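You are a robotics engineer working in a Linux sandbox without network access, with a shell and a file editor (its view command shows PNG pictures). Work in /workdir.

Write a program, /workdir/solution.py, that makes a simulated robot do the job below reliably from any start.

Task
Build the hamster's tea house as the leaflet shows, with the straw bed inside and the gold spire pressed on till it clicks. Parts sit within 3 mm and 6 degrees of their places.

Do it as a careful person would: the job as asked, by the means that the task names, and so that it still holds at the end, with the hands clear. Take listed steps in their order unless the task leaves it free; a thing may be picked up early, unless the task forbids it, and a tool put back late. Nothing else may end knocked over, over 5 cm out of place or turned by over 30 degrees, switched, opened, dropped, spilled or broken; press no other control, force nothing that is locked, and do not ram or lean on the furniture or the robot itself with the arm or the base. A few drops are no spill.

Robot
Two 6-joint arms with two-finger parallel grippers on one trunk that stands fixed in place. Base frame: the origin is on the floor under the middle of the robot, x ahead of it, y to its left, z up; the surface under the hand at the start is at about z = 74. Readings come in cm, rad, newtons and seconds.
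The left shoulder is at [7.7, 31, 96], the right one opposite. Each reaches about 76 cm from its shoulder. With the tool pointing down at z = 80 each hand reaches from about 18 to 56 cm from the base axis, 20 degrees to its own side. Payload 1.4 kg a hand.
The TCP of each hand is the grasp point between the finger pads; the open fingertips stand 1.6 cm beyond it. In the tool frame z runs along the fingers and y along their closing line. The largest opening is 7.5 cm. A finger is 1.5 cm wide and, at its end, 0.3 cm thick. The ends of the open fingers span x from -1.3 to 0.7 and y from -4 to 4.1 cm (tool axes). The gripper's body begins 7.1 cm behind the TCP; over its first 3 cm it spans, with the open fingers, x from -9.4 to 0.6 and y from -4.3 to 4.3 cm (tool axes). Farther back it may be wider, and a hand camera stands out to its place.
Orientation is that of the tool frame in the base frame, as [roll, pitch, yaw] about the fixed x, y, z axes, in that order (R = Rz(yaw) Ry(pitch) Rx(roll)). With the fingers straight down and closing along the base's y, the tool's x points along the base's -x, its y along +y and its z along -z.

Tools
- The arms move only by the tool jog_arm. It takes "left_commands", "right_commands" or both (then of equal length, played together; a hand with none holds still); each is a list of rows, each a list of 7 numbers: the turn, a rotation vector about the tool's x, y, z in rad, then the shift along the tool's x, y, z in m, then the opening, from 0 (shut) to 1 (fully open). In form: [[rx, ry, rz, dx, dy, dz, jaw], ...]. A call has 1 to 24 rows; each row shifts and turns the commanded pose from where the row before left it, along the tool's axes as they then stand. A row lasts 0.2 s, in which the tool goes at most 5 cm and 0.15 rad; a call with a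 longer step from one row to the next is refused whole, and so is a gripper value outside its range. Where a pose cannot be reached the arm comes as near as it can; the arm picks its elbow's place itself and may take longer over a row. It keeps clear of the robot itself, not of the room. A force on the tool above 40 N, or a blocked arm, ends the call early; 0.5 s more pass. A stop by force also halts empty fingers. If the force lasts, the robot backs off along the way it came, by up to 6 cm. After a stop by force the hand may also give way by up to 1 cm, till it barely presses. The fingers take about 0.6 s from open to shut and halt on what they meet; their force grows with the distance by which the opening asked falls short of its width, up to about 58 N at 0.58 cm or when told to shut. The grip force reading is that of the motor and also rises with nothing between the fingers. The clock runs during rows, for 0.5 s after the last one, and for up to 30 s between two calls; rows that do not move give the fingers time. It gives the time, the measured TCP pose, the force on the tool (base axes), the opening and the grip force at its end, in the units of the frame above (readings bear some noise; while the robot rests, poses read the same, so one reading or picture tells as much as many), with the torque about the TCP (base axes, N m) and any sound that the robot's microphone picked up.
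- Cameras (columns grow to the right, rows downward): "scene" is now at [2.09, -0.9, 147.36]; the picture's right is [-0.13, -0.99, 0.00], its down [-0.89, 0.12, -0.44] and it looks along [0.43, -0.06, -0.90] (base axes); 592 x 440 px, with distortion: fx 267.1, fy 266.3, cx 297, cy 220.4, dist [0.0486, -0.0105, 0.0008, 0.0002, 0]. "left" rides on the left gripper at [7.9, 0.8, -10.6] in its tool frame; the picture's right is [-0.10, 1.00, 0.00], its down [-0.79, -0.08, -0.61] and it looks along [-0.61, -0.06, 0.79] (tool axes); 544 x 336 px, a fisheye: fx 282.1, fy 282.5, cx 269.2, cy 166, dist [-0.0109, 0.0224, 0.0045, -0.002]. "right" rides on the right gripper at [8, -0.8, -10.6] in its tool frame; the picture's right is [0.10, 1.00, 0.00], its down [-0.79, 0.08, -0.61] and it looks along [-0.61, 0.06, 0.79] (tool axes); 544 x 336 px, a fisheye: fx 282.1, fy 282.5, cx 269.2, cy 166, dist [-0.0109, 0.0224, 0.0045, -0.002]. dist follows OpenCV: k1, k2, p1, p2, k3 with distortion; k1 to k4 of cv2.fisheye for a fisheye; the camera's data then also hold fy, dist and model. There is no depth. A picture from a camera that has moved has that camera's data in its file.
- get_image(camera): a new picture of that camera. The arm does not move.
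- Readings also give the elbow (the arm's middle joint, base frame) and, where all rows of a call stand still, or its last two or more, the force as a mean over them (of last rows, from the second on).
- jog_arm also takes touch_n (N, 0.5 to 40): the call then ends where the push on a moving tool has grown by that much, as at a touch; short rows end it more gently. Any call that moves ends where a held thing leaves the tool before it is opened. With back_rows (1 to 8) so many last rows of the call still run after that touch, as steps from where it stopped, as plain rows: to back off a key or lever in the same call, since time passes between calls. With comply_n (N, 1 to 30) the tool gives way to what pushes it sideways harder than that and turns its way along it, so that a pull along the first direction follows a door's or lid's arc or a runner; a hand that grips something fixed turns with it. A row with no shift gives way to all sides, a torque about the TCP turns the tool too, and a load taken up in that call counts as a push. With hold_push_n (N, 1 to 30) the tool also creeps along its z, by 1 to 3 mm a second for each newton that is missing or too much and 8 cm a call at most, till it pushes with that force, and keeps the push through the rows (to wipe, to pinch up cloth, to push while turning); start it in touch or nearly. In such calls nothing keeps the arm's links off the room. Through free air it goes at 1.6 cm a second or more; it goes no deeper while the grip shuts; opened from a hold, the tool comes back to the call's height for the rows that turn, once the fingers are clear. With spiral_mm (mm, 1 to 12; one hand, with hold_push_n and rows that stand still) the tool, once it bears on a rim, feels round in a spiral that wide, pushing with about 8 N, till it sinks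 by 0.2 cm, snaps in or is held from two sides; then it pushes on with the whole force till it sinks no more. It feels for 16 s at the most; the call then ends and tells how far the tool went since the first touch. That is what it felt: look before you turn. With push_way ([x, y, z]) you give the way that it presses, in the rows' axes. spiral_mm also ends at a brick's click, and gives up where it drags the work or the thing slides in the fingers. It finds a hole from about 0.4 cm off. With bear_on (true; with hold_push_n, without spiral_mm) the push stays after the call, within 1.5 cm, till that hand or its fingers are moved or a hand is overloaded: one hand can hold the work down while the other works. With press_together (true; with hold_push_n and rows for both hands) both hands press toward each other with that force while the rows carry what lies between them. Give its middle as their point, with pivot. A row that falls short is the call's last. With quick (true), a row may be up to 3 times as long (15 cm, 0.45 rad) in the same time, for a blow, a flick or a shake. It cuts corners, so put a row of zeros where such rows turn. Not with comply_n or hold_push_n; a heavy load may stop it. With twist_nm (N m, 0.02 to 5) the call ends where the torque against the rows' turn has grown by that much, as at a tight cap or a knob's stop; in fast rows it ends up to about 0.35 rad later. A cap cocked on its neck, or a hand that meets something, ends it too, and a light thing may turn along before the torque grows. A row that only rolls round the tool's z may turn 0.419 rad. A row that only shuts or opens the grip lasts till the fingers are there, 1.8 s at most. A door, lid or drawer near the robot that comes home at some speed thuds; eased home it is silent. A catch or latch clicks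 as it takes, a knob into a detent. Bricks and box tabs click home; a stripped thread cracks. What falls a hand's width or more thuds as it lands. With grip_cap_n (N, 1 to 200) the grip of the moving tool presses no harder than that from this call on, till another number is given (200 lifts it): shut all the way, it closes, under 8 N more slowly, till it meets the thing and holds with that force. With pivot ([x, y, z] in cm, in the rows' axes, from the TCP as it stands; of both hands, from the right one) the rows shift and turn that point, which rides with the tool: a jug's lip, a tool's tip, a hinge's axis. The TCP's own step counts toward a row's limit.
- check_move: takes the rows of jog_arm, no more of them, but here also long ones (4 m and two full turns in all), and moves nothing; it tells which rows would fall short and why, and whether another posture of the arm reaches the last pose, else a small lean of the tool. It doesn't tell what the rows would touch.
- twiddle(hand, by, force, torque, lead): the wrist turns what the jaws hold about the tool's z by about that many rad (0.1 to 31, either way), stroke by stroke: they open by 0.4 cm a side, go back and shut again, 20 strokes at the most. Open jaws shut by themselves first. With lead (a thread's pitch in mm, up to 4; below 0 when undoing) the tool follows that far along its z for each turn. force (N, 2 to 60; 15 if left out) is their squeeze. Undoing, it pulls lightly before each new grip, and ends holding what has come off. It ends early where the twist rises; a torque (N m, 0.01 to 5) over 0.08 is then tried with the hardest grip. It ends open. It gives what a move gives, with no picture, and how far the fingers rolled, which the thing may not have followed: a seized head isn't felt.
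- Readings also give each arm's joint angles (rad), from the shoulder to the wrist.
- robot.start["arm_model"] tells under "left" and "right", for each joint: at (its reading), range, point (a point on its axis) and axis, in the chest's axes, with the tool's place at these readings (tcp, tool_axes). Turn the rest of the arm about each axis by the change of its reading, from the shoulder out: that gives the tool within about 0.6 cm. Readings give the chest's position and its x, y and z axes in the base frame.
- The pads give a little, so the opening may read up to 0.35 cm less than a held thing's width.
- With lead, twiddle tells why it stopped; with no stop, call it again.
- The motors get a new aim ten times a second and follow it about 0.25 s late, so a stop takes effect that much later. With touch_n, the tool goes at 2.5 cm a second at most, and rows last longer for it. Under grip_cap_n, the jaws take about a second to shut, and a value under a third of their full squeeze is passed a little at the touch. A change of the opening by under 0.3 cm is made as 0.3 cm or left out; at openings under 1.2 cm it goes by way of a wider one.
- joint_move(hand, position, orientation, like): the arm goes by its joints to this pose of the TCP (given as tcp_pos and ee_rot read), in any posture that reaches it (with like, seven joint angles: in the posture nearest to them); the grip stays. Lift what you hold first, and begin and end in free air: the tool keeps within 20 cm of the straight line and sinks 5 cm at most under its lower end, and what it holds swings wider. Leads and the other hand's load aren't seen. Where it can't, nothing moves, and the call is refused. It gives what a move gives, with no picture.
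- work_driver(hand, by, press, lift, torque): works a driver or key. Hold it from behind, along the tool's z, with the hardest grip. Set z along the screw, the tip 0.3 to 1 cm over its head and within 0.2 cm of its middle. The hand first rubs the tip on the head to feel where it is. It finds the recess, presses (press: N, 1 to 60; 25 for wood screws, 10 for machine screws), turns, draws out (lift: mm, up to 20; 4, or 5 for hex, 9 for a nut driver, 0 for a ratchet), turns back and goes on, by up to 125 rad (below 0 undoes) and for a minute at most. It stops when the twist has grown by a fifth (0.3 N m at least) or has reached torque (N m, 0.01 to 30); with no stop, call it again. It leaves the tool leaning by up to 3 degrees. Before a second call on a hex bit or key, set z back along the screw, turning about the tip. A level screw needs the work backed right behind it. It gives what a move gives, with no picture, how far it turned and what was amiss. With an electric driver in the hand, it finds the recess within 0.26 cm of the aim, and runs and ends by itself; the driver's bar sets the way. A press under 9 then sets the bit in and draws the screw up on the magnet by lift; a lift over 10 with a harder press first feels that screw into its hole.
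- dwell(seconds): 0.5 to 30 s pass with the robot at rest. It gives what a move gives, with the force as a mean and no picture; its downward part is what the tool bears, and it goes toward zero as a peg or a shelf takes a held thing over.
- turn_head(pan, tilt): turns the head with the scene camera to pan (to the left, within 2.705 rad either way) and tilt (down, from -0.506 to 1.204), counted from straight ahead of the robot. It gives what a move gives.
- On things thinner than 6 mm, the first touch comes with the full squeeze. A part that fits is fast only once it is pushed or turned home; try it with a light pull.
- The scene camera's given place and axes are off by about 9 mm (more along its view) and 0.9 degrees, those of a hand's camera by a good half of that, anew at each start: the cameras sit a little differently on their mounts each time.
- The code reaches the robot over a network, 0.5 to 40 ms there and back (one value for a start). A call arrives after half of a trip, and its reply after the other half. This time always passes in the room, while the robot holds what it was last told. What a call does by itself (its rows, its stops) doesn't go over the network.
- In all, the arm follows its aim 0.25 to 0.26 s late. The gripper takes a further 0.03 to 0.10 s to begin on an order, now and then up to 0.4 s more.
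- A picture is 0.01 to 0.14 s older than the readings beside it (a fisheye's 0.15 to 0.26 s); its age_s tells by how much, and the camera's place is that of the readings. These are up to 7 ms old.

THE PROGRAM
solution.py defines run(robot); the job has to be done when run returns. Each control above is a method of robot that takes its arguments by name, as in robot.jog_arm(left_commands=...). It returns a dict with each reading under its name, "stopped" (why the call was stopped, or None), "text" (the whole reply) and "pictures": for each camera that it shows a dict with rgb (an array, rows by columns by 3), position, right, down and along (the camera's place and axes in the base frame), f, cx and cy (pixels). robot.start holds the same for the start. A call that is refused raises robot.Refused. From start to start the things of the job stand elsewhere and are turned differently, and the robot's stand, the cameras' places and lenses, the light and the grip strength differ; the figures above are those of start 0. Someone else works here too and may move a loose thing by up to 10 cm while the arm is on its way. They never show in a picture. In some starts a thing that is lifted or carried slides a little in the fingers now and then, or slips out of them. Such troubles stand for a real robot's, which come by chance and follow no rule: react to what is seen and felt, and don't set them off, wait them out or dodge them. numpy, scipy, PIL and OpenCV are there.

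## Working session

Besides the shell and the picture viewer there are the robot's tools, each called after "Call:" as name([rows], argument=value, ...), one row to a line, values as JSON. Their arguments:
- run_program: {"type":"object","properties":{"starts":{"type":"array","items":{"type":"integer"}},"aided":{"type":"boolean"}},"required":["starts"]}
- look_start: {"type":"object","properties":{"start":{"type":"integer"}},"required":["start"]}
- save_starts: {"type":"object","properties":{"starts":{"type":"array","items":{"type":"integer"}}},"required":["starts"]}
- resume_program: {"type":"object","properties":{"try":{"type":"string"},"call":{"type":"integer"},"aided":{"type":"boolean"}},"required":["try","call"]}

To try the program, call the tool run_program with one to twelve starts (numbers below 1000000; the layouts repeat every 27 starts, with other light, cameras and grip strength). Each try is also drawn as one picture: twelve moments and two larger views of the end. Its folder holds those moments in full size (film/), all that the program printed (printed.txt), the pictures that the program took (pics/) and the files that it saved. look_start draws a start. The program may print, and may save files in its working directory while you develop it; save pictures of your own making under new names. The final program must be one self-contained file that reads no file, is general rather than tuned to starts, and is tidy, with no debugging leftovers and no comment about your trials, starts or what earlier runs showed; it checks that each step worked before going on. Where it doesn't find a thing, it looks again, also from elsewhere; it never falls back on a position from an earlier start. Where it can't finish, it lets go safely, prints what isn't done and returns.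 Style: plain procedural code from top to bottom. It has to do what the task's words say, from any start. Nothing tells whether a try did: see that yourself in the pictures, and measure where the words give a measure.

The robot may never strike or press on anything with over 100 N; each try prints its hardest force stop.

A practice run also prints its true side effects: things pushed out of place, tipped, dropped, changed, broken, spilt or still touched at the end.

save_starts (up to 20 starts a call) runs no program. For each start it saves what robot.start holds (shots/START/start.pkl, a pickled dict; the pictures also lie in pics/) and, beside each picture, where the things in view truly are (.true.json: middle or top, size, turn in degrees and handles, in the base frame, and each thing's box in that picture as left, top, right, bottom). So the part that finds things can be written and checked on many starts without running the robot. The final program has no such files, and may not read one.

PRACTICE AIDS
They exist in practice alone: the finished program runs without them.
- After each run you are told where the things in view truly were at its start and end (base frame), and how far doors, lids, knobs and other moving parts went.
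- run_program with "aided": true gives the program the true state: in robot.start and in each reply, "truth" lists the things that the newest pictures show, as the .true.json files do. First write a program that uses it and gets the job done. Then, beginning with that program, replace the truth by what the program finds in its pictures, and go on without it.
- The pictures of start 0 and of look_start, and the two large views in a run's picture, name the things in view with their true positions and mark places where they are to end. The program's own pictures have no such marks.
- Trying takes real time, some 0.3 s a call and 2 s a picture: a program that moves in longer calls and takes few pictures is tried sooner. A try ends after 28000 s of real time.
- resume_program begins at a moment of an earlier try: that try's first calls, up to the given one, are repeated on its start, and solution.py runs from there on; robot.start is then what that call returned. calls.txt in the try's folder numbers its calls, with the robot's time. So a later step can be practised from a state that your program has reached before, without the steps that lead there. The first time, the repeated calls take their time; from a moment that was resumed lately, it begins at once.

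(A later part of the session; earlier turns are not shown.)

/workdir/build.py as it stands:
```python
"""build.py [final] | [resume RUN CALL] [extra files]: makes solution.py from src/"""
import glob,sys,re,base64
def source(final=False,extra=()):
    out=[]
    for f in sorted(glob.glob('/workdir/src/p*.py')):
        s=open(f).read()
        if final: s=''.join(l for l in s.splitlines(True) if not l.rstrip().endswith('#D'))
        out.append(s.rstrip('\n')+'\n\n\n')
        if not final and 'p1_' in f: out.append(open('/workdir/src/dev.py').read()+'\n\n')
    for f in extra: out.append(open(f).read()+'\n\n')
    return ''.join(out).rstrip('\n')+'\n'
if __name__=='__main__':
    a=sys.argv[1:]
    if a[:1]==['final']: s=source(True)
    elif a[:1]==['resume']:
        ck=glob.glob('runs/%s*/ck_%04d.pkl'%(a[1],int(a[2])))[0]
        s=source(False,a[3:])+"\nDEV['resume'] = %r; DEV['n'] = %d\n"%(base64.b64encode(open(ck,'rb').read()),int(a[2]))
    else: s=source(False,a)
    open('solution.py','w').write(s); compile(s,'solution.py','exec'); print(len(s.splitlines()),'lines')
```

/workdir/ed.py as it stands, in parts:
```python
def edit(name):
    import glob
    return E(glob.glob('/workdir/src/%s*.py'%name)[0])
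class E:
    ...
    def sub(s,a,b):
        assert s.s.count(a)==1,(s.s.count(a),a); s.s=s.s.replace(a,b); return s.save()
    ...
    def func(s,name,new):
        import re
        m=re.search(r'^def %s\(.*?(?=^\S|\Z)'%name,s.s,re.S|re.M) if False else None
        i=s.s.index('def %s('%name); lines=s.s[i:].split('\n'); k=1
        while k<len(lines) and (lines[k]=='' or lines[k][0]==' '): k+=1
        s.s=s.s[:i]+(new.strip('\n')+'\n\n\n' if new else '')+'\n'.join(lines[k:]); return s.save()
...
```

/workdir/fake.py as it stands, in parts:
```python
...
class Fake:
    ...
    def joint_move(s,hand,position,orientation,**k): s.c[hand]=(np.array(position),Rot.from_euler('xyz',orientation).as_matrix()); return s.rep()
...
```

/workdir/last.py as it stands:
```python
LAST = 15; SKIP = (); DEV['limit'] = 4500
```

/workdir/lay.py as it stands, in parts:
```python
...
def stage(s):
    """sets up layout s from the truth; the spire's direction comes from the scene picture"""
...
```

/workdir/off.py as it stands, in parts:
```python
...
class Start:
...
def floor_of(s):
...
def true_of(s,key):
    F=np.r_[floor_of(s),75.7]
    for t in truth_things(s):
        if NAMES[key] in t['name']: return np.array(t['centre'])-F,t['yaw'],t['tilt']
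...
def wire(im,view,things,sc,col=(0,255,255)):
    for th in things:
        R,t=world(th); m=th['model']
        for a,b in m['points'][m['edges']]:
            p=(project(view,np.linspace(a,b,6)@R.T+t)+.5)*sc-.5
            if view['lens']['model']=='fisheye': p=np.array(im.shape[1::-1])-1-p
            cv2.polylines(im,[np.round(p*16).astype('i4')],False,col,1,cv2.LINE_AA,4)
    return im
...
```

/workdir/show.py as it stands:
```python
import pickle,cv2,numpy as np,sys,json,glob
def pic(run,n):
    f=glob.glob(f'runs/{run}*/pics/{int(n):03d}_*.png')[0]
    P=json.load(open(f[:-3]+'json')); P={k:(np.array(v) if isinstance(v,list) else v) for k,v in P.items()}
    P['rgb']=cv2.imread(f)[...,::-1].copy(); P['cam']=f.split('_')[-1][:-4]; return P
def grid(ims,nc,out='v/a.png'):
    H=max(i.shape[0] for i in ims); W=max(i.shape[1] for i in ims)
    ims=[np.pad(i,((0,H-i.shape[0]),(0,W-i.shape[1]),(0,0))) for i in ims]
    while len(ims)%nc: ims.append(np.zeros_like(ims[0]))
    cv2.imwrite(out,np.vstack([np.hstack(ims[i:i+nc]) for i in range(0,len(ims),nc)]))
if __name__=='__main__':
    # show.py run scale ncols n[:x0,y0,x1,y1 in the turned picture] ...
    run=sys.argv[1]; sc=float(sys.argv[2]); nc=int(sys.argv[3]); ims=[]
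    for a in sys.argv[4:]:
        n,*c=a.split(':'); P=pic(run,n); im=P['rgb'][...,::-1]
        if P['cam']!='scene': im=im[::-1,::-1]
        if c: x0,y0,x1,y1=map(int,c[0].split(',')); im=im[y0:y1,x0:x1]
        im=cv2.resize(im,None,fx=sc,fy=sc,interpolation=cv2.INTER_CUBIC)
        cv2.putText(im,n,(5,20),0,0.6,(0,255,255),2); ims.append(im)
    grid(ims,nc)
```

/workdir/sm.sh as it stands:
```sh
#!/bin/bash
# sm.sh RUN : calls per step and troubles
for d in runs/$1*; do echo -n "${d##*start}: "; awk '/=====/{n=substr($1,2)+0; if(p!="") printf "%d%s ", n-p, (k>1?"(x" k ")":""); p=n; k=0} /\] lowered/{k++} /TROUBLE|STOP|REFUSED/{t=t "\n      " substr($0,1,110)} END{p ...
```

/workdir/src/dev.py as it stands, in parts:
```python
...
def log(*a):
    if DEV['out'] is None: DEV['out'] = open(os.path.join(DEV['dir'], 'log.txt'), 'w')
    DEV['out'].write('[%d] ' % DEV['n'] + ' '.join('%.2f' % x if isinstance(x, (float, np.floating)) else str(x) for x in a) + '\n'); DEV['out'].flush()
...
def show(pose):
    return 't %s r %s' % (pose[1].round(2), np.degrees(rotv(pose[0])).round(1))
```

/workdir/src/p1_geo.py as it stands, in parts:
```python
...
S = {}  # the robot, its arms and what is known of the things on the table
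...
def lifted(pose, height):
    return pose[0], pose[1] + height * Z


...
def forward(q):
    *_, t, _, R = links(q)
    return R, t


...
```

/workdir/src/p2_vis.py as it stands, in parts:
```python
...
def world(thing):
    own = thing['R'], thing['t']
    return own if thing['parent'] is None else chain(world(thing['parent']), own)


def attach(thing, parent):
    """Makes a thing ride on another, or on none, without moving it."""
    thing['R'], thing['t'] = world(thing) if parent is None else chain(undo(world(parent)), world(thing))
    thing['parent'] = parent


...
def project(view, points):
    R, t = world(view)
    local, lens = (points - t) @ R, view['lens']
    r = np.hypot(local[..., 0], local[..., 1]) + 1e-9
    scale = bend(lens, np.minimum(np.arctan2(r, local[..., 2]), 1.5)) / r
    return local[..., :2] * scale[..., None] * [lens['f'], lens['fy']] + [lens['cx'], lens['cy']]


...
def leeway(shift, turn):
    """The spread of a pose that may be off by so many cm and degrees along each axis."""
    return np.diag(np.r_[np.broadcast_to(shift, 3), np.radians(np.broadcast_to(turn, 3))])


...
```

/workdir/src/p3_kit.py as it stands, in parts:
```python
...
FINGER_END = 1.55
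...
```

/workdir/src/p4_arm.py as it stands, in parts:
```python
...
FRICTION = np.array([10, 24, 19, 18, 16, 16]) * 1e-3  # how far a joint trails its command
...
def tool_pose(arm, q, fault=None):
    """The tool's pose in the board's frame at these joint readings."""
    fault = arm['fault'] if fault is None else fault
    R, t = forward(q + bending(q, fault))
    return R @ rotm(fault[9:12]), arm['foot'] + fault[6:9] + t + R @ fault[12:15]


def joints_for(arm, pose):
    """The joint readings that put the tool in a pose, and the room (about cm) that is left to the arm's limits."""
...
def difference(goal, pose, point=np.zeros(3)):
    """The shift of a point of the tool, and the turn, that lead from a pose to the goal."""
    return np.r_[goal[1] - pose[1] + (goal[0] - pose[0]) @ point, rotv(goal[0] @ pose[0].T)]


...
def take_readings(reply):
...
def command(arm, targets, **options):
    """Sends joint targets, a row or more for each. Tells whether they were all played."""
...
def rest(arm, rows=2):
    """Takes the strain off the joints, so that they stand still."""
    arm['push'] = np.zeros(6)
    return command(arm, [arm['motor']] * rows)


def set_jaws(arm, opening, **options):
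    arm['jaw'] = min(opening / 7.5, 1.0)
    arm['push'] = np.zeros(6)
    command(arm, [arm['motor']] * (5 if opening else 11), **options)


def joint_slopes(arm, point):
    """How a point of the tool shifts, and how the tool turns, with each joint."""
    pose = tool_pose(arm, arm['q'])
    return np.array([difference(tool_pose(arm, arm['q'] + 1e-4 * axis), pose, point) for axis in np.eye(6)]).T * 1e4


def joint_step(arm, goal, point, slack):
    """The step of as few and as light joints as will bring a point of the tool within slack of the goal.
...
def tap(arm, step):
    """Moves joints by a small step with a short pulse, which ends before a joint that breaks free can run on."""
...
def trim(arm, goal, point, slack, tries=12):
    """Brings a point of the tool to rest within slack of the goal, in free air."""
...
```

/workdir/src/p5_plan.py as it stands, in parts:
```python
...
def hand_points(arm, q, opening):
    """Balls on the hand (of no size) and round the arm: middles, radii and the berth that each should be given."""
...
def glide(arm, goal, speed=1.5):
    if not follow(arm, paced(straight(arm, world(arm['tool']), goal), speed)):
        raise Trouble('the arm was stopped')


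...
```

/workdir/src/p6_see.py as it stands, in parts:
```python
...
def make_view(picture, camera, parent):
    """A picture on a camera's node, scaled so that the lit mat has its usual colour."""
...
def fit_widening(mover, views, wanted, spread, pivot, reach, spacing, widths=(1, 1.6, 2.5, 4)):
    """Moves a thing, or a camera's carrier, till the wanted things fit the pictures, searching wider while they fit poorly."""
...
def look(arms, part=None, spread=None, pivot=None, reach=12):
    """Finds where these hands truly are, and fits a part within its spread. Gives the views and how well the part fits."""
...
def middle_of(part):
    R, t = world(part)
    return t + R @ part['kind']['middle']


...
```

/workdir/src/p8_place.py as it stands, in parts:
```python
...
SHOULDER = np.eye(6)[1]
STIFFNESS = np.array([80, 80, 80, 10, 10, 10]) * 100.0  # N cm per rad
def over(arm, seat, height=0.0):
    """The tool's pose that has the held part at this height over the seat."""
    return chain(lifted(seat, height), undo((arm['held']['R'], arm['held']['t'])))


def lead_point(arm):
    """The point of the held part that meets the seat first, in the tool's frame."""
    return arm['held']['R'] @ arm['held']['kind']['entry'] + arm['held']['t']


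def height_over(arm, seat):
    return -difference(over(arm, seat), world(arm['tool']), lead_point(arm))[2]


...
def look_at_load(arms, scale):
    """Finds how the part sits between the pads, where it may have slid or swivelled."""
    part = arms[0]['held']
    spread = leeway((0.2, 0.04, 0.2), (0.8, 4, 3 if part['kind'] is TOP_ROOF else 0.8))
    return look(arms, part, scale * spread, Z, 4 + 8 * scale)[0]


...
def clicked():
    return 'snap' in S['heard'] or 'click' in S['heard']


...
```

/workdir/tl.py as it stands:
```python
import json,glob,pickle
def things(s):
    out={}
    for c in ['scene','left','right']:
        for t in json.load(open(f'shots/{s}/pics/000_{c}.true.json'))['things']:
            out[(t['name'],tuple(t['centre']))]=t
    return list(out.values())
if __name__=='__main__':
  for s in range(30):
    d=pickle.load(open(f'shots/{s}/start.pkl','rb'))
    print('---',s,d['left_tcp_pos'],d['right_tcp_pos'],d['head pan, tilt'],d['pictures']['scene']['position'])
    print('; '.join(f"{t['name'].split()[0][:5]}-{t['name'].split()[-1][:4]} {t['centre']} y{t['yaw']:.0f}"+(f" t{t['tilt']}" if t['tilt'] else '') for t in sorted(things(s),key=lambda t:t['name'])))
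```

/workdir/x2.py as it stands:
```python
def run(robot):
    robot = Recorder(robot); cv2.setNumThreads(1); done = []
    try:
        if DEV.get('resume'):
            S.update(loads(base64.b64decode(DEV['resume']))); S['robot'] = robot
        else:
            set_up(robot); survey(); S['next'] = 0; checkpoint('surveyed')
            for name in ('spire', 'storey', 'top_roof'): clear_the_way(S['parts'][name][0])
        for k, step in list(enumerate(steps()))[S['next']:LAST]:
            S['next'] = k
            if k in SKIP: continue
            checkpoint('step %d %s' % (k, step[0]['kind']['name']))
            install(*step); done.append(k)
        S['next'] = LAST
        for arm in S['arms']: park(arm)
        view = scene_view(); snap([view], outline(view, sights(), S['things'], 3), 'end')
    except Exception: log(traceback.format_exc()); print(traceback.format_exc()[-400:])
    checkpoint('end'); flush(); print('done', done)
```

```bash
cd /workdir && cat runs/022_start56/printed.txt | head -60; cat x5.py; cat t8.py; cat lay.py; cat ed.py; ./sm.sh 018
```

```text
rest [ -0.   0. -18.  14.  -0.   1.] [-0.7, 0.7, 0.2] [0.45, 0.902, 0.0, 0.773, 1.292, 1.168, -1.061] [-0.45, 0.903, 0.77, 1.293, -0.403, -1.061]
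rest [-1. -3.  3.  2.  1.  0.] [-9.1, 3.7, -4.2] [0.45, 0.902, 0.0, 0.77, 1.297, 1.168, -1.061] [-0.451, 0.9, 0.773, 1.295, -0.402, -1.06]
rest [  0.   2. -10.   4.  -2.  -1.] [-3.1, 0.6, -1.4] [0.45, 0.902, 0.0, 0.764, 1.299, 1.168, -1.061] [-0.451, 0.902, 0.764, 1.299, -0.403, -1.061]
every row is in reach
aim t [ 43.46 -24.35  -4.35] r [112.9 115.6 -27.2] [49.46  5.65 91.65]
anchor [ 0.  1. -2.  1. -0. -0.] [0.1, 0.8, 0.4] [0.45, 0.902, 0.0, 0.764, 1.299, 1.168, -1.061] [-0.451, 0.903, 0.762, 1.3, -0.403, -1.061]
rest [0. 0. 0. 0. 0. 0.] [-0.3, -0.5, 0.0] [0.45, 0.902, 0.0, 0.764, 1.299, 1.168, -1.061] [-0.451, 0.903, 0.762, 1.3, -0.403, -1.061]
rest [0. 0. 0. 0. 0. 0.] [0.6, 0.4, 0.0] [0.45, 0.902, 0.0, 0.764, 1.299, 1.168, -1.061] [-0.451, 0.903, 0.762, 1.3, -0.403, -1.061]
rest [ 0. -0.  1. -0.  0.  0.] [0.0, -0.2, 0.2] [0.45, 0.902, 0.0, 0.764, 1.299, 1.168, -1.061] [-0.451, 0.903, 0.762, 1.3, -0.403, -1.061]
j2 +25 [ 0. -2.  8. -4.  1.  3.] [-7.2, 2.8, -1.3] [0.45, 0.904, 0.0, 0.768, 1.299, 1.168, -1.061] [-0.45, 0.901, 0.77, 1.295, -0.403, -1.059]
j2 +40 [-0.  9. -1.  1. -2. -1.] [-3.9, 1.0, 1.5] [0.45, 0.911, 0.0, 0.768, 1.299, 1.166, -1.061] [-0.45, 0.91, 0.769, 1.296, -0.405, -1.06]
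j2 -25 [ 0. -3. -0.  1. -1. -1.] [-1.7, 0.8, -1.9] [0.45, 0.909, 0.0, 0.766, 1.299, 1.166, -1.061] [-0.45, 0.908, 0.769, 1.297, -0.406, -1.061]
j2 -40 [ 0. -3.  4. -3.  1.  0.] [3.9, -1.1, -0.3] [0.45, 0.908, 0.0, 0.766, 1.299, 1.166, -1.061] [-0.45, 0.905, 0.773, 1.294, -0.405, -1.061]
j3 +25 [  1.  -5.  15. -14.  -9.  -0.] [8.9, -3.0, 6.8] [0.45, 0.901, 0.0, 0.787, 1.281, 1.159, -1.061] [-0.449, 0.9, 0.788, 1.281, -0.414, -1.061]
j3 +40 [ -0.  -7.  19. -17. -17.  -0.] [8.1, -2.0, 6.4] [0.449, 0.894, 0.0, 0.805, 1.264, 1.141, -1.061] [-0.449, 0.893, 0.807, 1.263, -0.43, -1.061]
j3 -25 [-0. -1. -0. -2. -4. -0.] [-2.4, 0.7, -1.5] [0.45, 0.894, 0.0, 0.805, 1.262, 1.136, -1.061] [-0.449, 0.892, 0.807, 1.261, -0.434, -1.061]
j3 -40 [ -1.   2. -20.   1.   0.   2.] [-5.5, 2.9, -2.7] [0.45, 0.894, 0.0, 0.789, 1.262, 1.136, -1.061] [-0.451, 0.894, 0.787, 1.262, -0.434, -1.059]
j4 +25 [ 0.  2. -6. 11. -2. -2.] [2.2, -0.5, 1.2] [0.45, 0.894, 0.0, 0.785, 1.271, 1.136, -1.061] [-0.451, 0.896, 0.782, 1.273, -0.435, -1.061]
j4 +40 [-1. -2.  5. 27.  1. -0.] [-2.3, 1.1, -1.6] [0.452, 0.894, 0.0, 0.785, 1.302, 1.136, -1.061] [-0.452, 0.894, 0.786, 1.301, -0.434, -1.062]
j4 -25 [ 1. -0.  1. -1. -2. -1.] [-6.0, 2.1, -1.7] [0.452, 0.894, 0.0, 0.785, 1.3, 1.136, -1.061] [-0.451, 0.893, 0.787, 1.299, -0.436, -1.062]
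j4 -40 [  0.  -0.  -0. -24.   2.   2.] [-0.6, 0.8, -0.2] [0.45, 0.894, 0.0, 0.785, 1.278, 1.136, -1.061] [-0.451, 0.893, 0.787, 1.275, -0.434, -1.06]
def run(robot):
    robot = Recorder(robot); S.update(loads(base64.b64decode(DEV['resume']))); S['robot'] = robot
    arm = S['arms'][0]
    def do(label, f):
        b = arm['motor']; f(); print(label, ((arm['motor'] - b) * 1e3).round(), S['reply']['left_contact_force'], S['reply']['left_joint angles'], arm['motor'].round(3).tolist())
    for k in range(3): do('rest', lambda: rest(arm, 3))
    r = robot.check_move(left_commands=[[0] * 6 + [0]]); print(r['text'][:400]); print('aim', show(arm['aim']), arm['aim'][1] + arm['foot'])
    do('anchor', lambda: anchor(arm))
    for k in range(3): do('rest', lambda: rest(arm, 3))
    for j in (1, 2, 3):
        for s in (1, -1):
            for size in (0.025, 0.04):
                do('j%d %+d' % (j + 1, s * size * 1e3), lambda: command(arm, [arm['motor'] + s * size * np.eye(6)[j]] * 2))
from lay import *
def desc(part,plan): return '%s%d/%d'%(plan['arm']['name'][0],degrees_between((world(part)[0]@plan['hold'][0])[:,2],-Z),degrees_between((plan['seat'][0]@plan['hold'][0])[:,2],-Z))+('d%.1f'%plan['seat'][3] if plan['seat'][3] else '')+('L' if plan['width']==3.2 else '')
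def bring(part,seats,base=None):
    global o
    t0=time.time(); o+=' '
    for hop in range(4):
        plan=plan_move(part,seats,2)
        if plan is None: o+='%s:NONE'%part['kind']['name'][:4]; break
        o+=desc(part,plan); R,t=plan['seat'][:2]
        if 0.9<R[2,2]<.99: R=rotm(np.cross(R[:,2],Z)/np.sin(.26)*.26)@R; t=t*[1,1,0]
        part['R'],part['t']=R,t
        if any(plan['seat'] is x for x in seats): break
        o+='(%.0f)>'%plan['cost']
    if plan and plan['cost']>6: o+='(%.0f)'%plan['cost']
    if time.time()-t0>3: o+='[%ds]'%(time.time()-t0)
    if seats[0][2]: part['R'],part['t']=seats[0][:2]
import off; off.bring=bring; off.locate=lambda p:None
for s in map(int,sys.argv[1:]):
    F,out=stage(s); o='%2d F%s %s'%(s,F,out['spire'] and out['spire'][-1]=='?' and '?' or '')
    for name in ('spire','storey','top_roof'):
        if out[name]: clear_the_way(S['parts'][name][0])
    o+=' |'
    for k in range(15): install(*steps()[k])
    print(o,flush=True)
from off import *
def stage(s):
    """sets up layout s from the truth; the spire's direction comes from the scene picture"""
    r=Start(s); set_up(r); F=floor_of(s)
    b=find_board(r.start['pictures']['scene']); v=make_view(r.start['pictures']['scene'],'scene',S['scene'])
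    set_board((np.eye(3),np.r_[F,75.7]))
    for arm in S['arms']:
        arm['q']=arm['motor']=joints_for(arm,parked(arm))[0]; arm['tool']['R'],arm['tool']['t']=parked(arm)
    S['room'].append(find_leaflet(v))
    out={}
    for k in('wide_roof','top_roof','storey','bed','spire'):
        p=S['parts'][k][0]; T=None
        for s2 in (s%27,s%27+27):
            if s2<40 and T is None: T=true_of(s2,k)
        if T is None: out[k]=None; continue
        c,yaw,tilt=T; sort=p['kind']; solid=[t for t in S['things'] if t is not p]; p['lost']=False
        under=ground(c,2*sort['radius']+1,solid[:1]); ring=lathe((0.8*sort['radius'],0)); slope=under(c+ring)@ring
        downhill=-unit(slope)*(np.linalg.norm(slope)>sort['radius'])*(tilt>3)
        face=min((f for f,_ in sort['rests']),key=lambda f:abs(degrees_between(Z@f,Z)-tilt))
        lay(p,rz(np.radians(yaw))@face,c,under,downhill); out[k]=(c.round(1),round(yaw),round(tilt),round(degrees_between(p['R'][:,2],Z)))
        if k=='spire':
            old=world(p); m=find_in(v,p)
            if m<0.2 or np.linalg.norm(middle_of(p)-c)>1.5: p['R'],p['t']=old; out[k]+=('?',)
    return F,out
def edit(name):
    import glob
    return E(glob.glob('/workdir/src/%s*.py'%name)[0])
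class E:
    def __init__(s,p): s.p=p; s.s=open(p).read()
    def sub(s,a,b):
        assert s.s.count(a)==1,(s.s.count(a),a); s.s=s.s.replace(a,b); return s.save()
    def span(s,a,b,new):
        i=s.s.index(a); j=s.s.index(b,i+1) if b else len(s.s); s.s=s.s[:i]+new+s.s[j:]; return s.save()
    def func(s,name,new):
        import re
        m=re.search(r'^def %s\(.*?(?=^\S|\Z)'%name,s.s,re.S|re.M) if False else None
        i=s.s.index('def %s('%name); lines=s.s[i:].split('\n'); k=1
        while k<len(lines) and (lines[k]=='' or lines[k][0]==' '): k+=1
        s.s=s.s[:i]+(new.strip('\n')+'\n\n\n' if new else '')+'\n'.join(lines[k:]); return s.save()
    def save(s): open(s.p,'w').write(s.s); return s
56: 5 92 59 55 99(x2) 65 126(x2) 76 688(x9) 152(x2) 62 84 127(x2) 57 66 86 | real 4500.22
      [1190] TROUBLE the wall does not go in
      [1599] STOP right stopped in row 7 (right hand): the held thing left the tool; the commanded pose is now the m
      [1600] TROUBLE the wide roof has slipped from the fingers
59: 5 54 51 55 54 50 100 85 102(x2) 63 70 61 50 65 52 109 | real 2759.46
61: 5 44 62 65 52 48 82 81 72 62 91 71 130(x4) 76 60 138 | real 3204.77
63: 5 82 154(x2) 73(x2) 85 64 73 114 71 319(x4) | real 2596.81
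      [977] TROUBLE the wall has not stayed in its place
      [1025] TROUBLE there is no way to grip the wall
      [1032] TROUBLE there is no way to grip the wall
      [1038] TROUBLE there is no way to grip the wall
      [1044] TROUBLE there is no way to grip the wall
      [1050] TROUBLE there is no way to grip the wall
      [1056] TROUBLE there is no way to grip the wall
66: 39 54 130(x2) 72(x2) 72 69 60 91 77 99 59 51 62 59 63 147 | real 3213.14
67: 60 63 76 62 95 65 111 91 106 136(x2) 71 72 152(x2) 128(x2) 68 235(x3) | real 4505.74
      [27] TROUBLE there is no way to grip the spire
      [1502] STOP left stopped in row 2 (left hand): the arm was blocked (hand on something outside); the commanded 
      [1504] STOP left stopped in row 6 (left hand): the arm was blocked (hand on something outside); the commanded 
      [1506] STOP left stopped in row 6 (left hand): the arm was blocked (hand on something outside); the commanded 
      [1558] STOP left stopped in row 2 (left hand): the arm was blocked (hand on something outside); the commanded 
      [1560] STOP left stopped in row 6 (left hand): the arm was blocked (hand on something outside); the commanded 
      [1562] STOP left stopped in row 6 (left hand): the arm was blocked (hand on something outside); the commanded 
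```

```bash
cd /workdir && cat off.py
```

```text
import sys,pickle,glob,json,time
import build
exec(compile(build.source(),'sol','exec'))
from show import grid
cv2.setNumThreads(1)
DEV['dir']='/workdir/v'; DEV['snaps']=False
class Start:
    class Refused(Exception): pass
    def __init__(s,n): s.start=pickle.load(open(f'shots/{n}/start.pkl','rb'))
from tl import things as truth_things
def floor_of(s):
    T=truth_things(s)
    for t in T:
        if 'floor' in t['name']: return t['centre'][:2]
    for t in T:
        if 'doorway' in t['name']: return [round(t['centre'][0]+.8,1),round(t['centre'][1]-21.5,1)]
    for t in T:
        if 'paper' in t['name']: return [round(t['centre'][0]-5.2,1),round(t['centre'][1]-30,1)]
    p=[t['centre'] for t in T if 'railing' in t['name']]
    return [round(max(c[0] for c in p)+2.5,1),round(p[0][1]+32.5,1)]
NAMES=dict(bed='straw',wide_roof='wide',storey='storey',top_roof='pointed',spire='spire')
def true_of(s,key):
    F=np.r_[floor_of(s),75.7]
    for t in truth_things(s):
        if NAMES[key] in t['name']: return np.array(t['centre'])-F,t['yaw'],t['tilt']
class Diverged(Exception): pass
def rundir(run): return glob.glob(f'/workdir/runs/{run}*')[0]
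def load_rec(run):
    d=rundir(run); rec=pickle.load(open(d+'/rec.pkl','rb'))
    files=sorted(glob.glob(d+'/pics/*.png'),key=lambda f:int(f.split('/')[-1].split('_')[0]))
    first=[f for f in files if f.split('/')[-1].startswith('000_')]; rest_=[f for f in files if f not in first]; k=0
    for n,name,kw,r in rec:
        if isinstance(r,dict):
            for c,p in r['pictures'].items():
                if name=='start': p['file']=([f for f in first if c in f.split('/')[-1]] or [None])[0]
                elif k<len(rest_):
                    while k<len(rest_)-1 and not (c in rest_[k].split('/')[-1] and np.allclose(json.load(open(rest_[k][:-3]+'json'))['position'],p['position'])): k+=1
                    p['file']=rest_[k]; k+=1
    return {n:(name,kw,r) for n,name,kw,r in rec}
def with_rgb(r):
    r=dict(r); r['pictures']={c:dict(p,rgb=cv2.imread(p['file'])[...,::-1].copy()) for c,p in r['pictures'].items() if p.get('file')}; return r
class Replay:
    class Refused(Exception): pass
    def __init__(s,run,n=0):
        s.rec=load_rec(run); s.start=with_rgb(s.rec[min(s.rec)][2]); DEV['n']=n
    def __getattr__(s,name):
        def call(**k):
            DEV['n']+=1
            if DEV['n'] not in s.rec or s.rec[DEV['n']][0]!=name: raise Diverged(DEV['n'],name)
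            r=s.rec[DEV['n']][2]
            if isinstance(r,str): raise s.Refused(r)
            return with_rgb(r)
        return call
def restore(run,n):
    S.clear(); S.update(loads(open(rundir(run)+'/ck_%04d.pkl'%n,'rb').read())); S['robot']=Replay(run,n); return S['robot']
def view_at(n):
    """the picture of call n on the present state's camera"""
    r=with_rgb(S['robot'].rec[n][2]); c,p=list(r['pictures'].items())[0]
    return make_view(p,c,S['scene'] if c=='scene' else S['arms'][c=='right']['eye'])
import types
def replay(run,n,stop,fn):
    """replays fn from checkpoint n; gives (views,lines) of the snap at call `stop`"""
    restore(run,n); got={}
    class Done(Exception): pass
    def sn(views,lines,label=''):
        if DEV['n']>=stop: got.update(views=views,lines=lines); raise Done
    g=globals(); old=g['snap']; g['snap']=sn
    try: fn()
    except Done: pass
    g['snap']=old
    return got['views'],got['lines']
def wire(im,view,things,sc,col=(0,255,255)):
    for th in things:
        R,t=world(th); m=th['model']
        for a,b in m['points'][m['edges']]:
            p=(project(view,np.linspace(a,b,6)@R.T+t)+.5)*sc-.5
            if view['lens']['model']=='fisheye': p=np.array(im.shape[1::-1])-1-p
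            cv2.polylines(im,[np.round(p*16).astype('i4')],False,col,1,cv2.LINE_AA,4)
    return im
def nextstep(): install(*steps()[S['next']])
def pts(make,g): return np.vstack([c for c,_ in make(g)])
def bundle(G,jobs,free,keys,reach=4,sig=.3,spacing=3):
    allth={id(t):t for j in jobs for t in j[1]}.values()
    L=gather(jobs,free,reach,spacing); cols=np.zeros((len(L['job']),len(keys))); cache={}
    for j,(v,things,wanted) in enumerate(jobs):
        for k,th in enumerate(things):
            m=(L['job']==j)&(L['number']==k)
            if not m.any() or 'make' not in th: continue
            if id(th['make']) not in cache:
                p0=pts(th['make'],G); cache[id(th['make'])]=[(pts(th['make'],{**G,key:G[key]+.01})-p0)/.01 for key in keys]
            e=th['model']['edges'][L['edge'][m]]; s=L['share'][m][:,None]; R=world(th)[0]
            for c,d in enumerate(cache[id(th['make'])]):
                if not d.any(): continue
                D=(d[e[:,0]]*(1-s)+d[e[:,1]]*s)@R.T
                cols[m,c]=((project(v,L['point'][m]+1e-3*D)-L['pixel'][m])*L['normal'][m]).sum(1)*1e3*sig
    L['slopes']=np.hstack([L['slopes'],cols])
    start=np.concatenate([t['step'] for t in free]+[np.zeros(len(keys))])
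    step,firm=settle(L,start,np.zeros_like(start),(reach/2,reach/3,reach/3,reach/4))
    for k,t in enumerate(free): set_step(t,(start+step)[6*k:6*k+6])
    sd=np.sqrt(np.diag(np.linalg.inv(firm)))[6*len(free):]*sig
    for c,key in enumerate(keys): G[key]+=step[6*len(free)+c]*sig
    remake(G,allth)
    print('met',L['met'][L['clear']].mean().round(3),'rms',L['miss'][L['met']].std().round(3),' '.join('%s=%.2f(%.2f)'%(k,G[k],e) for k,e in zip(keys,sd)))
    return L
def remake(G,things):
    sh={}
    for th in things:
        if 'make' in th:
            if id(th['make']) not in sh: sh[id(th['make'])]=shape(th['make'](G))
            th['model']=sh[id(th['make'])]
def collect(run,n,stop,fn=None):
    """replays from checkpoint n; gives frozen (n, views, things) of each look up to call `stop`"""
    restore(run,n); got=[]
    class Done(Exception): pass
    def sn(views,lines,label=''):
        th=[dict(node(*world(t),t['model']),kind=t.get('kind'),fixed=t.get('fixed'),held=t['parent'] is not None) for t in sights()]
        got.append((DEV['n'],[dict(node(*world(v)),lens=v['lens'],rgb=v['rgb'].astype('f2')) for v in views],th))
        if DEV['n']>=stop: raise Done
    g=globals(); old=g['snap']; g['snap']=sn
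    try: (fn or nextstep)()
    except (Done,Diverged,Trouble) as e: print(run,n,'ended',DEV['n'],type(e).__name__,e)
    g['snap']=old
    return got
def thaw(v):
    v['rgb']=v['rgb'].astype('f4'); v['maps']=colour_maps(v['rgb']); return v
```

```bash
cd /workdir && grep -h -B0 "placed" runs/018*/log.txt runs/017*/log.txt | awk '{print $3}' | tr '\n' ' '; echo; for r in 018_start59 018_start61 018_start66; do grep -h -E "=====|placed" runs/$r/log.txt | cut -c1-90 | grep -A1 wall; done
```

```text
0.94  0.58  0.70  0.62  0.60  0.52  0.72  0.75  0.76  0.25  0.96  0.94  0.84  0.90  0.84  0.77  0.70  0.71  0.71  0.70  0.87  0.67  0.87  0.92  0.94  0.89  0.86  0.90  0.76  0.82  0.89  0.64  0.70  0.71  0.69  0.88  0.80  0.86  0.91  0.93  0.95  0.82  0.93  0.84  0.87  0.60  0.61  0.80  0.69  0.68  0.68  0.73  0.52  0.89  0.87  0.26  0.84  0.85  0.60  0.70  0.64  0.63  0.68  0.50  0.81  0.85  0.85  0.91  0.82  0.82  0.90  0.93  0.82  0.81  0.66  0.67  0.65  0.69  0.87  0.62  0.76  0.82  0.94  0.90  0.80  0.92  0.87  0.68  0.77  0.71  0.64  0.70  0.48  0.83  0.72  0.85  0.94  0.87  0.85  0.94  0.83  0.83  0.68  0.66  0.69  0.70  0.91  0.67  0.83  0.90  0.94  0.95  0.76  0.94  0.83  0.69  0.65  0.69  0.67  0.63  0.81  0.72  0.88  0.69  0.33  0.94  0.84  0.62  0.79  0.61  0.66  0.80  0.76  0.67  0.84  0.93  0.91  0.91  0.94  0.79  0.85  0.89  0.63  0.65  0.67  0.65  0.78  0.78  0.77  0.79  0.88  0.88  0.68  0.71  0.69  0.68  0.75  0.73  0.72  0.72  0.71  0.41  0.73  0.89  0.82  0.91  0.94  0.94  0.90  0.89  0.45  0.68  0.72  0.60  0.65  0.72  0.68  0.65  0.71  0.72  0.62  0.73  0.85  0.60  0.84  0.58  0.94  0.91  0.86  0.90  0.69  0.95  0.69  0.67  0.62  0.61  0.84  0.74  0.88  0.80  0.97  0.89  0.85  0.59  0.76  0.65  0.72  0.41  0.82  0.79  0.73  0.92  0.88  0.80  0.94  0.91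 
[291] ===== step 5 wall robot t 369.60 real 659.85 cpu 48.52
[391] placed 0.87 [ 0.02 -0.    0.03  0.1   0.2   0.37]
[391] ===== step 6 wall robot t 478.40 real 905.80 cpu 59.02
[476] placed 0.67 [ 0.    0.02 -0.   -0.35  0.03  0.17]
[476] ===== step 7 wall robot t 575.40 real 1102.02 cpu 77.34
[578] placed 0.87 [-0.01  0.    0.03  0.05 -0.06  0.23]
[578] ===== step 8 wall robot t 686.50 real 1389.09 cpu 90.36
[641] placed 0.92 [ 0.   -0.01  0.03  0.17  0.09  0.23]
[298] ===== step 5 wall robot t 376.00 real 694.54 cpu 39.07
[380] placed 0.88 [-0.01 -0.01 -0.03  0.13 -0.06 -0.05]
[380] ===== step 6 wall robot t 471.60 real 923.98 cpu 49.03
[461] placed 0.80 [-0.    0.01 -0.01 -0.22 -0.02  0.2 ]
[461] ===== step 7 wall robot t 565.80 real 1120.68 cpu 61.62
[533] placed 0.86 [-0.02 -0.02  0.    0.08 -0.22  0.03]
[533] ===== step 8 wall robot t 653.30 real 1333.83 cpu 68.44
[595] placed 0.91 [ 0.01 -0.01  0.01 -0.08  0.12  0.41]
[458] ===== step 5 wall robot t 562.20 real 976.59 cpu 66.70
[518] placed 0.50 [ 0.   -0.03 -0.    0.49  0.   -0.06]
[518] ===== step 6 wall robot t 639.30 real 1117.60 cpu 75.37
[609] placed 0.81 [ 0.    0.01 -0.01 -0.19 -0.02  0.64]
[609] ===== step 7 wall robot t 747.70 real 1367.59 cpu 93.72
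[686] placed 0.85 [-0.01 -0.   -0.01  0.06  0.06  0.36]
[686] ===== step 8 wall robot t 835.40 real 1593.73 cpu 103.20
[785] placed 0.85 [-0.01  0.   -0.02  0.23  0.23  0.25]
```

```bash
cd /workdir && cat > q1.py <<'E'
from lay import *
for s in range(27):
    r=Start(s); F=floor_of(s); o='%2d F%s'%(s,F)
    for k in('bed','spire','storey','top_roof','wide_roof'):
        T=None
        for s2 in (s,s+27):
            if s2<40 and T is None: T=true_of(s2,k)
        o+=' | %s '%k[:3]+('-' if T is None else '%s y%d t%d'%(T[0].round(1),T[1],T[2]))
    print(o)
E
python3 q1.py
```

```text
 0 F[37.3, -4.0] | bed [-12.4  13.9   0.6] y-11 t0 | spi [ 14.6 -33.3   0.7] y-98 t90 | sto [-12.7 -38.    1.8] y163 t0 | top [-10.5 -15.9   2.5] y111 t0 | wid [  6.2 -20.    1.4] y-90 t0
 1 F[42.3, 1.0] | bed [-13.6  33.6   0.6] y100 t0 | spi [-12.5 -30.6   0.7] y2 t90 | sto [  5.  -40.2   1.4] y33 t25 | top [-10.  -16.8   2.5] y-175 t0 | wid [  6.2 -20.    1.4] y-90 t0
 2 F[52.3, 6.0] | bed [-15.6   6.5   0.3] y-103 t34 | spi [-11.6  -7.1   0.7] y-2 t90 | sto [  5.2 -40.7   1.2] y-117 t23 | top [-11.6 -22.7   2.5] y86 t0 | wid [  6.2 -20.    1.4] y-90 t0
 3 F[47.3, 1.0] | bed [-16.2   1.4   0.1] y-162 t24 | spi [  2.5 -32.5   0.7] y-72 t90 | sto [ -4.8 -41.    1.2] y-72 t37 | top [-12.1 -18.4   2.5] y-180 t0 | wid [  6.2 -20.    1.4] y-90 t0
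 4 F[42.3, 11.0] | bed [-15.8  -3.2   0.2] y-4 t30 | spi [ 10.4 -40.3  -1.1] y98 t108 | sto [  3.5 -34.7   1.8] y29 t0 | top [-10.1 -21.4   2.5] y106 t0 | wid [  6.2 -20.    1.4] y-90 t0
 5 F[42.3, 6.0] | bed [-14.9  14.8   0.6] y-70 t0 | spi [ -9.6 -42.   -1. ] y-80 t90 | sto [  3.9 -37.8   1.8] y0 t0 | top [-14.4 -17.7   2.5] y-103 t0 | wid [  6.2 -20.    1.4] y-90 t0
 6 F[37.3, -9.0] | bed [-15.5  32.3   0.4] y127 t29 | spi [ 16.5 -24.6  -1.1] y-144 t108 | sto [  5.8 -36.    1.8] y-49 t0 | top [-10.8 -13.9   2.5] y10 t0 | wid [  6.2 -20.    1.4] y-90 t0
 7 F[47.3, 6.0] | bed [-12.8   2.    0.6] y-126 t0 | spi [  0.1 -37.6   0.7] y-23 t90 | sto [-14.2 -36.3   1.8] y-155 t0 | top [-13.3 -16.8   2.5] y-78 t0 | wid [ 12.4 -39.4   0.9] y-2 t7
 8 F[42.3, -4.0] | bed [ 4.5 12.8  0.6] y95 t0 | spi [ 18.9 -36.   -1.1] y-153 t108 | sto [  2.3 -42.7   0.8] y104 t90 | top [-12.3 -17.5   2.5] y-170 t0 | wid [  6.2 -20.    1.4] y-90 t0
 9 F[47.3, -9.0] | bed [-13.4  20.    0.6] y124 t0 | spi [-13.1  -9.8   0.7] y11 t90 | sto [ -4.8 -41.4   1. ] y-82 t25 | top [ -8.5 -16.5   2.5] y-90 t0 | wid [ 10.6 -37.4   1.1] y77 t6
10 F[42.3, 6.0] | bed [-13.8  10.5   0.6] y-63 t0 | spi [-16.2  -7.6  -1. ] y-85 t90 | sto [  4.9 -40.    1.5] y-25 t28 | top [ -8.5 -16.5   2.5] y-90 t0 | wid [  6.2 -20.    1.4] y-90 t0
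11 F[47.3, -4.0] | bed [ 5.9 38.6  0.6] y5 t0 | spi [-14.   -1.2   0.7] y0 t90 | sto [ 12.1 -41.5   1. ] y106 t20 | top [ -8.5 -16.5   2.5] y-90 t0 | wid [  6.2 -20.    1.4] y-90 t0
12 F[42.3, -9.0] | bed [ 0.1 30.9  0.6] y169 t0 | spi [ -3.3 -12.2   0.7] y-18 t90 | sto [  3.2 -38.8   1.8] y-17 t0 | top [-12.5 -17.6   2.5] y-9 t0 | wid [  6.2 -20.    1.4] y-90 t0
13 F[47.3, 6.0] | bed [-9.8 12.5  0.6] y-23 t0 | spi [15.2 -1.5  0.7] y69 t90 | sto [ -2.6 -41.1   1.1] y55 t19 | top [ -8.2 -18.1   2.5] y21 t0 | wid [  6.2 -20.    1.4] y-90 t0
14 F[47.3, 11.0] | bed [-14.1  24.    0.6] y97 t0 | spi [ -7.7 -25.9   0.7] y-45 t90 | sto [ 14.1 -39.4   1.3] y179 t22 | top [ -7.3 -16.7   2.5] y-90 t0 | wid [  6.2 -20.    1.4] y-90 t0
15 F[47.3, -4.0] | bed [-14.2  12.3   0.6] y-166 t0 | spi [-11.5 -25.1   0.7] y-54 t90 | sto [  9.  -41.2   1.2] y68 t32 | top [-11.9 -16.5   2.5] y-114 t0 | wid [  6.2 -20.    1.4] y-90 t0
16 F[47.3, 6.0] | bed [ 4.7 18.6  0.6] y-92 t0 | spi [  0.1 -38.5   0.7] y-105 t90 | sto [  6.  -41.1   1.1] y80 t24 | top [-11.9 -16.2   2.5] y-117 t0 | wid [  6.2 -20.    1.4] y-90 t0
17 F[47.3, 6.0] | bed [ 5.6 14.3  0.6] y175 t0 | spi [-13.7  -2.1   0.7] y63 t90 | sto [ 16.2 -35.8   1.4] y-108 t28 | top [-13.5 -15.2   2.5] y-134 t0 | wid [  6.2 -20.    1.4] y-90 t0
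18 F[42.3, -4.0] | bed [-14.1  -4.    0.6] y-98 t0 | spi [12.3 -0.7  0.7] y19 t90 | sto [ -5.6 -19.3   1.8] y20 t0 | top [-14.7 -36.2   2.5] y-173 t0 | wid [  6.2 -20.    1.4] y-90 t0
19 F[47.3, -4.0] | bed [13.2 -6.   0.6] y-90 t0 | spi [-15.8  -5.8  -1.1] y-6 t108 | sto [ 11.5 -33.5   1.8] y-94 t0 | top [-10.2 -13.6   2.5] y171 t0 | wid [  6.2 -20.    1.4] y-90 t0
20 F[47.3, -9.0] | bed [-13.1  26.8   0.6] y-75 t0 | spi [  7.4 -16.2   0.7] y160 t90 | sto [-13.2 -29.    1.8] y153 t0 | top [-13.  -18.2   2.5] y110 t0 | wid [ 11.1 -32.9   1.4] y-133 t0
21 F[52.3, 6.0] | bed [-13.8   5.    0.6] y153 t0 | spi [ -5.9 -38.4   0.7] y146 t90 | sto [-13.8 -25.6   1.8] y-26 t0 | top [-14.4  -8.    2.5] y-88 t0 | wid [  6.2 -20.    1.4] y-90 t0
22 F[42.3, -4.0] | bed [ 3.7 40.6  0. ] y129 t20 | spi [-14.4 -35.6   0.7] y45 t90 | sto [  5.7 -36.5   1.8] y150 t0 | top [ -8.5 -16.5   2.5] y-90 t0 | wid [  6.2 -20.    1.4] y-90 t0
23 F[47.3, 11.0] | bed [-10.7  13.5   0.6] y-90 t0 | spi [-10.7  -3.5   0.7] y4 t90 | sto [  9.9 -37.9   1.8] y75 t0 | top [ -8.5 -16.5   2.5] y-90 t0 | wid [  6.2 -20.    1.4] y-90 t0
24 F[37.3, -9.0] | bed [-14.6  -2.9   0.6] y124 t0 | spi [ -2.8 -28.1   0.7] y-2 t90 | sto [ -2.8 -41.4   1. ] y-172 t26 | top [-14.3 -16.3   2.5] y-164 t0 | wid [  6.2 -20.    1.4] y-90 t0
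25 F[42.3, 11.0] | bed [-13.8   9.9   0.6] y51 t0 | spi [-6.9 -9.7  0.7] y111 t90 | sto [-12.8 -25.6   1.8] y115 t0 | top [ -8.5 -16.5   2.5] y-90 t0 | wid [  6.9 -23.6   1.4] y-85 t0
26 F[52.3, 6.0] | bed [ 0.3 37.1  0.6] y162 t0 | spi [-11.3 -34.4   0.7] y-52 t90 | sto [  4.4 -32.6   1.8] y-11 t0 | top [-13.4  -7.6   2.5] y0 t0 | wid [  6.2 -20.    1.4] y-90 t0
```

```bash
cd /workdir && cp -r src src_018 && cat > e7.py <<'E'
from ed import edit
edit('p4').func('anchor', '''
def anchor(arm):
    """Sets the commanded pose to where the arm is. After that it is known, as rows only ever add to it."""
    R, t = forward(arm['motor'])
    try:
        take_readings(S['robot'].joint_move(hand=arm['name'], position=(t + arm['foot']).tolist(),
                                            orientation=Rotation.from_matrix(R).as_euler('xyz').tolist(),
                                            like=list(S['reply'][arm['name'] + '_joint angles'])))
    except S['robot'].Refused:
        return
    arm['aim'], arm['push'] = (R, t), np.zeros(6)
''').sub("""            anchor(arm)
            break
""", """            arm['aim'] = forward(arm['motor'])
            anchor(arm)
            break
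""").sub("anchored=False, opening=7.5, lag", "width=0.0, lag")
edit('p5').sub("""            if not arm['anchored']:
                anchor(arm)
            return
""", """            return anchor(arm)
""")
edit('p9').sub("""        if not arm['anchored']:
            anchor(arm)
        if arm['held'] is not None and""", """        if arm['held'] is not None and""").sub("drops = (0, 0.6, 1.2, 2, 3, 4.5) if", "drops = (2, 3, 4.5) if"
).sub('''"""A wall can be let go before it is quite down, as it slides the rest of the way in its grooves."""''',
      '''"""A wall is let go before it is quite down. It slides the rest of the way, and only if it runs in both grooves."""''')
e = edit('p8')
e.func('line_up', '''
def on_arc(arm, seat, height):
    """The tool's pose at a height over a seat's mouth, on the arc by which the shoulder alone lowers the part into it."""
    q = joints_for(arm, over(arm, seat, seat[2] - 0.05))[0]
    rate = difference(tool_pose(arm, q + 1e-3 * SHOULDER), tool_pose(arm, q), lead_point(arm))[2] * 1e3
    return tool_pose(arm, q + (height + 0.05) / rate * SHOULDER)


def line_up(arms, seat, height, coarse):
    """Brings the held part to a height over its seat's mouth, as the cameras see it."""
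    arm = arms[0]
    slack = np.array([0.09 if coarse else 0.06, 0.2, 1.0, np.clip(4 / arm['held']['kind']['span'], 0.6, 2)])
    for turn in range(6):
        goal, point = over(arm, seat, seat[2] + height) if coarse else on_arc(arm, seat, height), lead_point(arm)
        log('line up', coarse, turn, difference(goal, world(arm['tool']), point) * [1, 1, 1, 57, 57, 57])  #D
        if turn and not joint_step(arm, goal, point, 1.5 * slack).any():
            return
        if turn == 0 and height_over(arm, seat) > seat[2] + height + 1:
            glide(arm, lifted(goal, 0.3), 0.8)
        trim(arm, goal, point, slack * [1, 1, 1.3, 1] if turn else slack * [1.6, 1, 0.7, 1])
        look_at_load(arms, 0.4)
''')
e.sub("tap(arm, joint_step(arm, over(arm, seat, height - 0.14), point, (0.04, 0.05, 2, 2)))",
      "tap(arm, joint_step(arm, on_arc(arm, seat, height - seat[2] - 0.14), point, (0.12, 0.05, 2, 2)))")
e.sub("line_up(arms, aimed, 0.5, False)", "line_up(arms, aimed, 0.45, False)")
e.func('press', '''
def unhand(arm):
    """Opens the fingers where they are."""
    part, arm['held'] = arm['held'], None
    rest(arm)
    if part is not None:
        attach(part, None)
    set_jaws(arm, max(arm['gap'], arm['width']) + 1.2)


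def grip_higher(arm):
    """Shifts the fingers up a part that stands in its seat, if they reach so low that they would bear on its base."""
    part = arm['held']
    R, t = world(part)
    lowest = ((hand_points(arm, arm['q'], arm['gap'])[0] - t) @ R[:, 2]).min()
    log('lowest', lowest)  #D
    if lowest < 0.2:
        unhand(arm)
        trim(arm, lifted(world(arm['tool']), 0.55 - lowest), FINGER_END * Z, (0.08, 0.1, 2, 2))
        attach(part, arm['tool'])
        arm['held'] = part
        set_jaws(arm, 0)


def press(arm, seat):
    """Pushes the held part straight down, harder and harder. Tells whether it has clicked."""
    if not clicked():
        grip_higher(arm)
    for force in range(4, 28, 2):
        give = -force * joint_slopes(arm, lead_point(arm))[2] / STIFFNESS
        if clicked() or not command(arm, [arm['motor'] + give + np.clip(give, -FRICTION, FRICTION)] * 2):
            break
        log('  press', force, height_over(arm, seat), difference(over(arm, seat), world(arm['tool']), lead_point(arm)) * [1, 1, 1, 57, 57, 57], 'F', S['reply'][arm['name'] + '_contact_force'], clicked())  #D
    rest(arm)
    return clicked()
''')
e.sub("""0.5)), 0.5)
        look_at_load(arms, 1)
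""", """0.5)), 0.5)
        anchor(arm)
        look_at_load(arms, 1)
""")
e.func('let_go', '''
def let_go(arm):
    unhand(arm)
    glide(arm, lifted(world(arm['tool']), 4), 0.8)
''')
e.func('sits', '''
def sits(arms, part, seat):
    """Whether the cameras see a part in its place, and not stuck on its way down."""
    home = part['R'], part['t'] = lifted(seat, -seat[3])
    views, share = look(arms, part, leeway(0.1, 1.2), home[1])
    for height in np.arange(seat[3], 0.3, -0.4):
        best, part['R'], part['t'] = dict(part), *lifted(home, height)
        stuck = fit_widening(part, views, [part], leeway(0.12, 1.2), part['t'], 6, 3, (1,))
        log('  stuck at', height, stuck, part['t'][2] - home[1][2])  #D
        if stuck > share + 0.1:
            share = stuck
        else:
            part.update(best)
    miss = difference(home, world(part))
    log('placed', share, miss * [1, 1, 1, 57, 57, 57])  #D
    part['fixed'] = share > 0.2
    return share > 0.2 and np.linalg.norm(miss[:3]) < 0.28 and np.degrees(np.linalg.norm(miss[3:])) < 4
''')
e.sub("""    if not sits(arms, part, lifted(seat, -seat[3])):
        glide(arm, lifted(world(arm['tool']), 3), 1.5)
        if not sits(arms, part, lifted(seat, -seat[3])):""", """    if not sits(arms, part, seat):
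        glide(arm, lifted(world(arm['tool']), 3), 1.5)
        if not sits(arms, part, seat):""")
E
python3 e7.py && grep -n "anchored\|'opening'" src/*.py; python3 build.py x2.py last.py
python3 - <<'E'
import cv2,numpy as np
ims=[]
for s in (6,10,19):
    im=cv2.imread(f'/workdir/shots/{s}/pics/000_scene.png') if __import__('os').path.exists(f'/workdir/shots/{s}/pics/000_scene.png') else None
    ims.append(im)
print([None if i is None else i.shape for i in ims])
E
ls shots/6 shots/6/pics
```

```text
src/p7_pick.py:72:        log('plan', arm['name'], plan['cost'], 'open', plan['opening'], 'lean', degrees_between(planned[0][:, 2], -Z), show(planned), 'to', show(plan['seat']), plan['seat'][2:])  #D
src/p7_pick.py:75:        set_jaws(arm, plan['opening'])
1984 lines
[(440, 592, 3), (440, 592, 3), (440, 592, 3)]
shots/6:
pics
start.pkl

shots/6/pics:
000_left.json
000_left.png
000_left.true.json
000_right.json
000_right.png
000_right.true.json
000_scene.json
000_scene.png
000_scene.true.json
```

```bash
cd /workdir && cat > q2.py <<'E'
from lay import *
ims=[]
for s,k in ((6,'bed'),(10,'spire'),(19,'spire')):
    F,out=stage(s); p=S['parts'][k][0]; print(s,out[k],show(world(p)),'axis',p['R'][:,2].round(2))
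    r=Start(s); v=make_view(r.start['pictures']['scene'],'scene',S['scene'])
    c=project(v,middle_of(p)).round().astype(int); h=45
    im=cv2.resize(r.start['pictures']['scene']['rgb'][...,::-1],None,fx=5,fy=5,interpolation=cv2.INTER_CUBIC)
    wire(im,v,[p],5)
    im=cv2.copyMakeBorder(im,300,300,300,300,0)
    ims.append(im[300+5*(c[1]-h):300+5*(c[1]+h),300+5*(c[0]-h):300+5*(c[0]+h)])
cv2.imwrite('v/a.png',np.hstack(ims))
E
python3 q2.py
```

```text
6 (array([-15.5,  32.3,   0.4]), 127, 29, 28) t [-15.22  32.3   -0.1 ] r [-31.  -15.5 124. ] axis [-0.47  0.    0.88]
10 (array([-16.2,  -7.6,  -1. ]), -85, 90, 90) t [-16.25  -6.13  -0.96] r [ 67.7  70.3 -67.7] axis [ 0.04 -1.    0.  ]
19 (array([-15.8,  -5.8,  -1.1]), -6, 108, 68) t [-15.74  -6.91  -0.64] r [-71.4  88.8  52.2] axis [ 0.2   0.93 -0.3 ]
```

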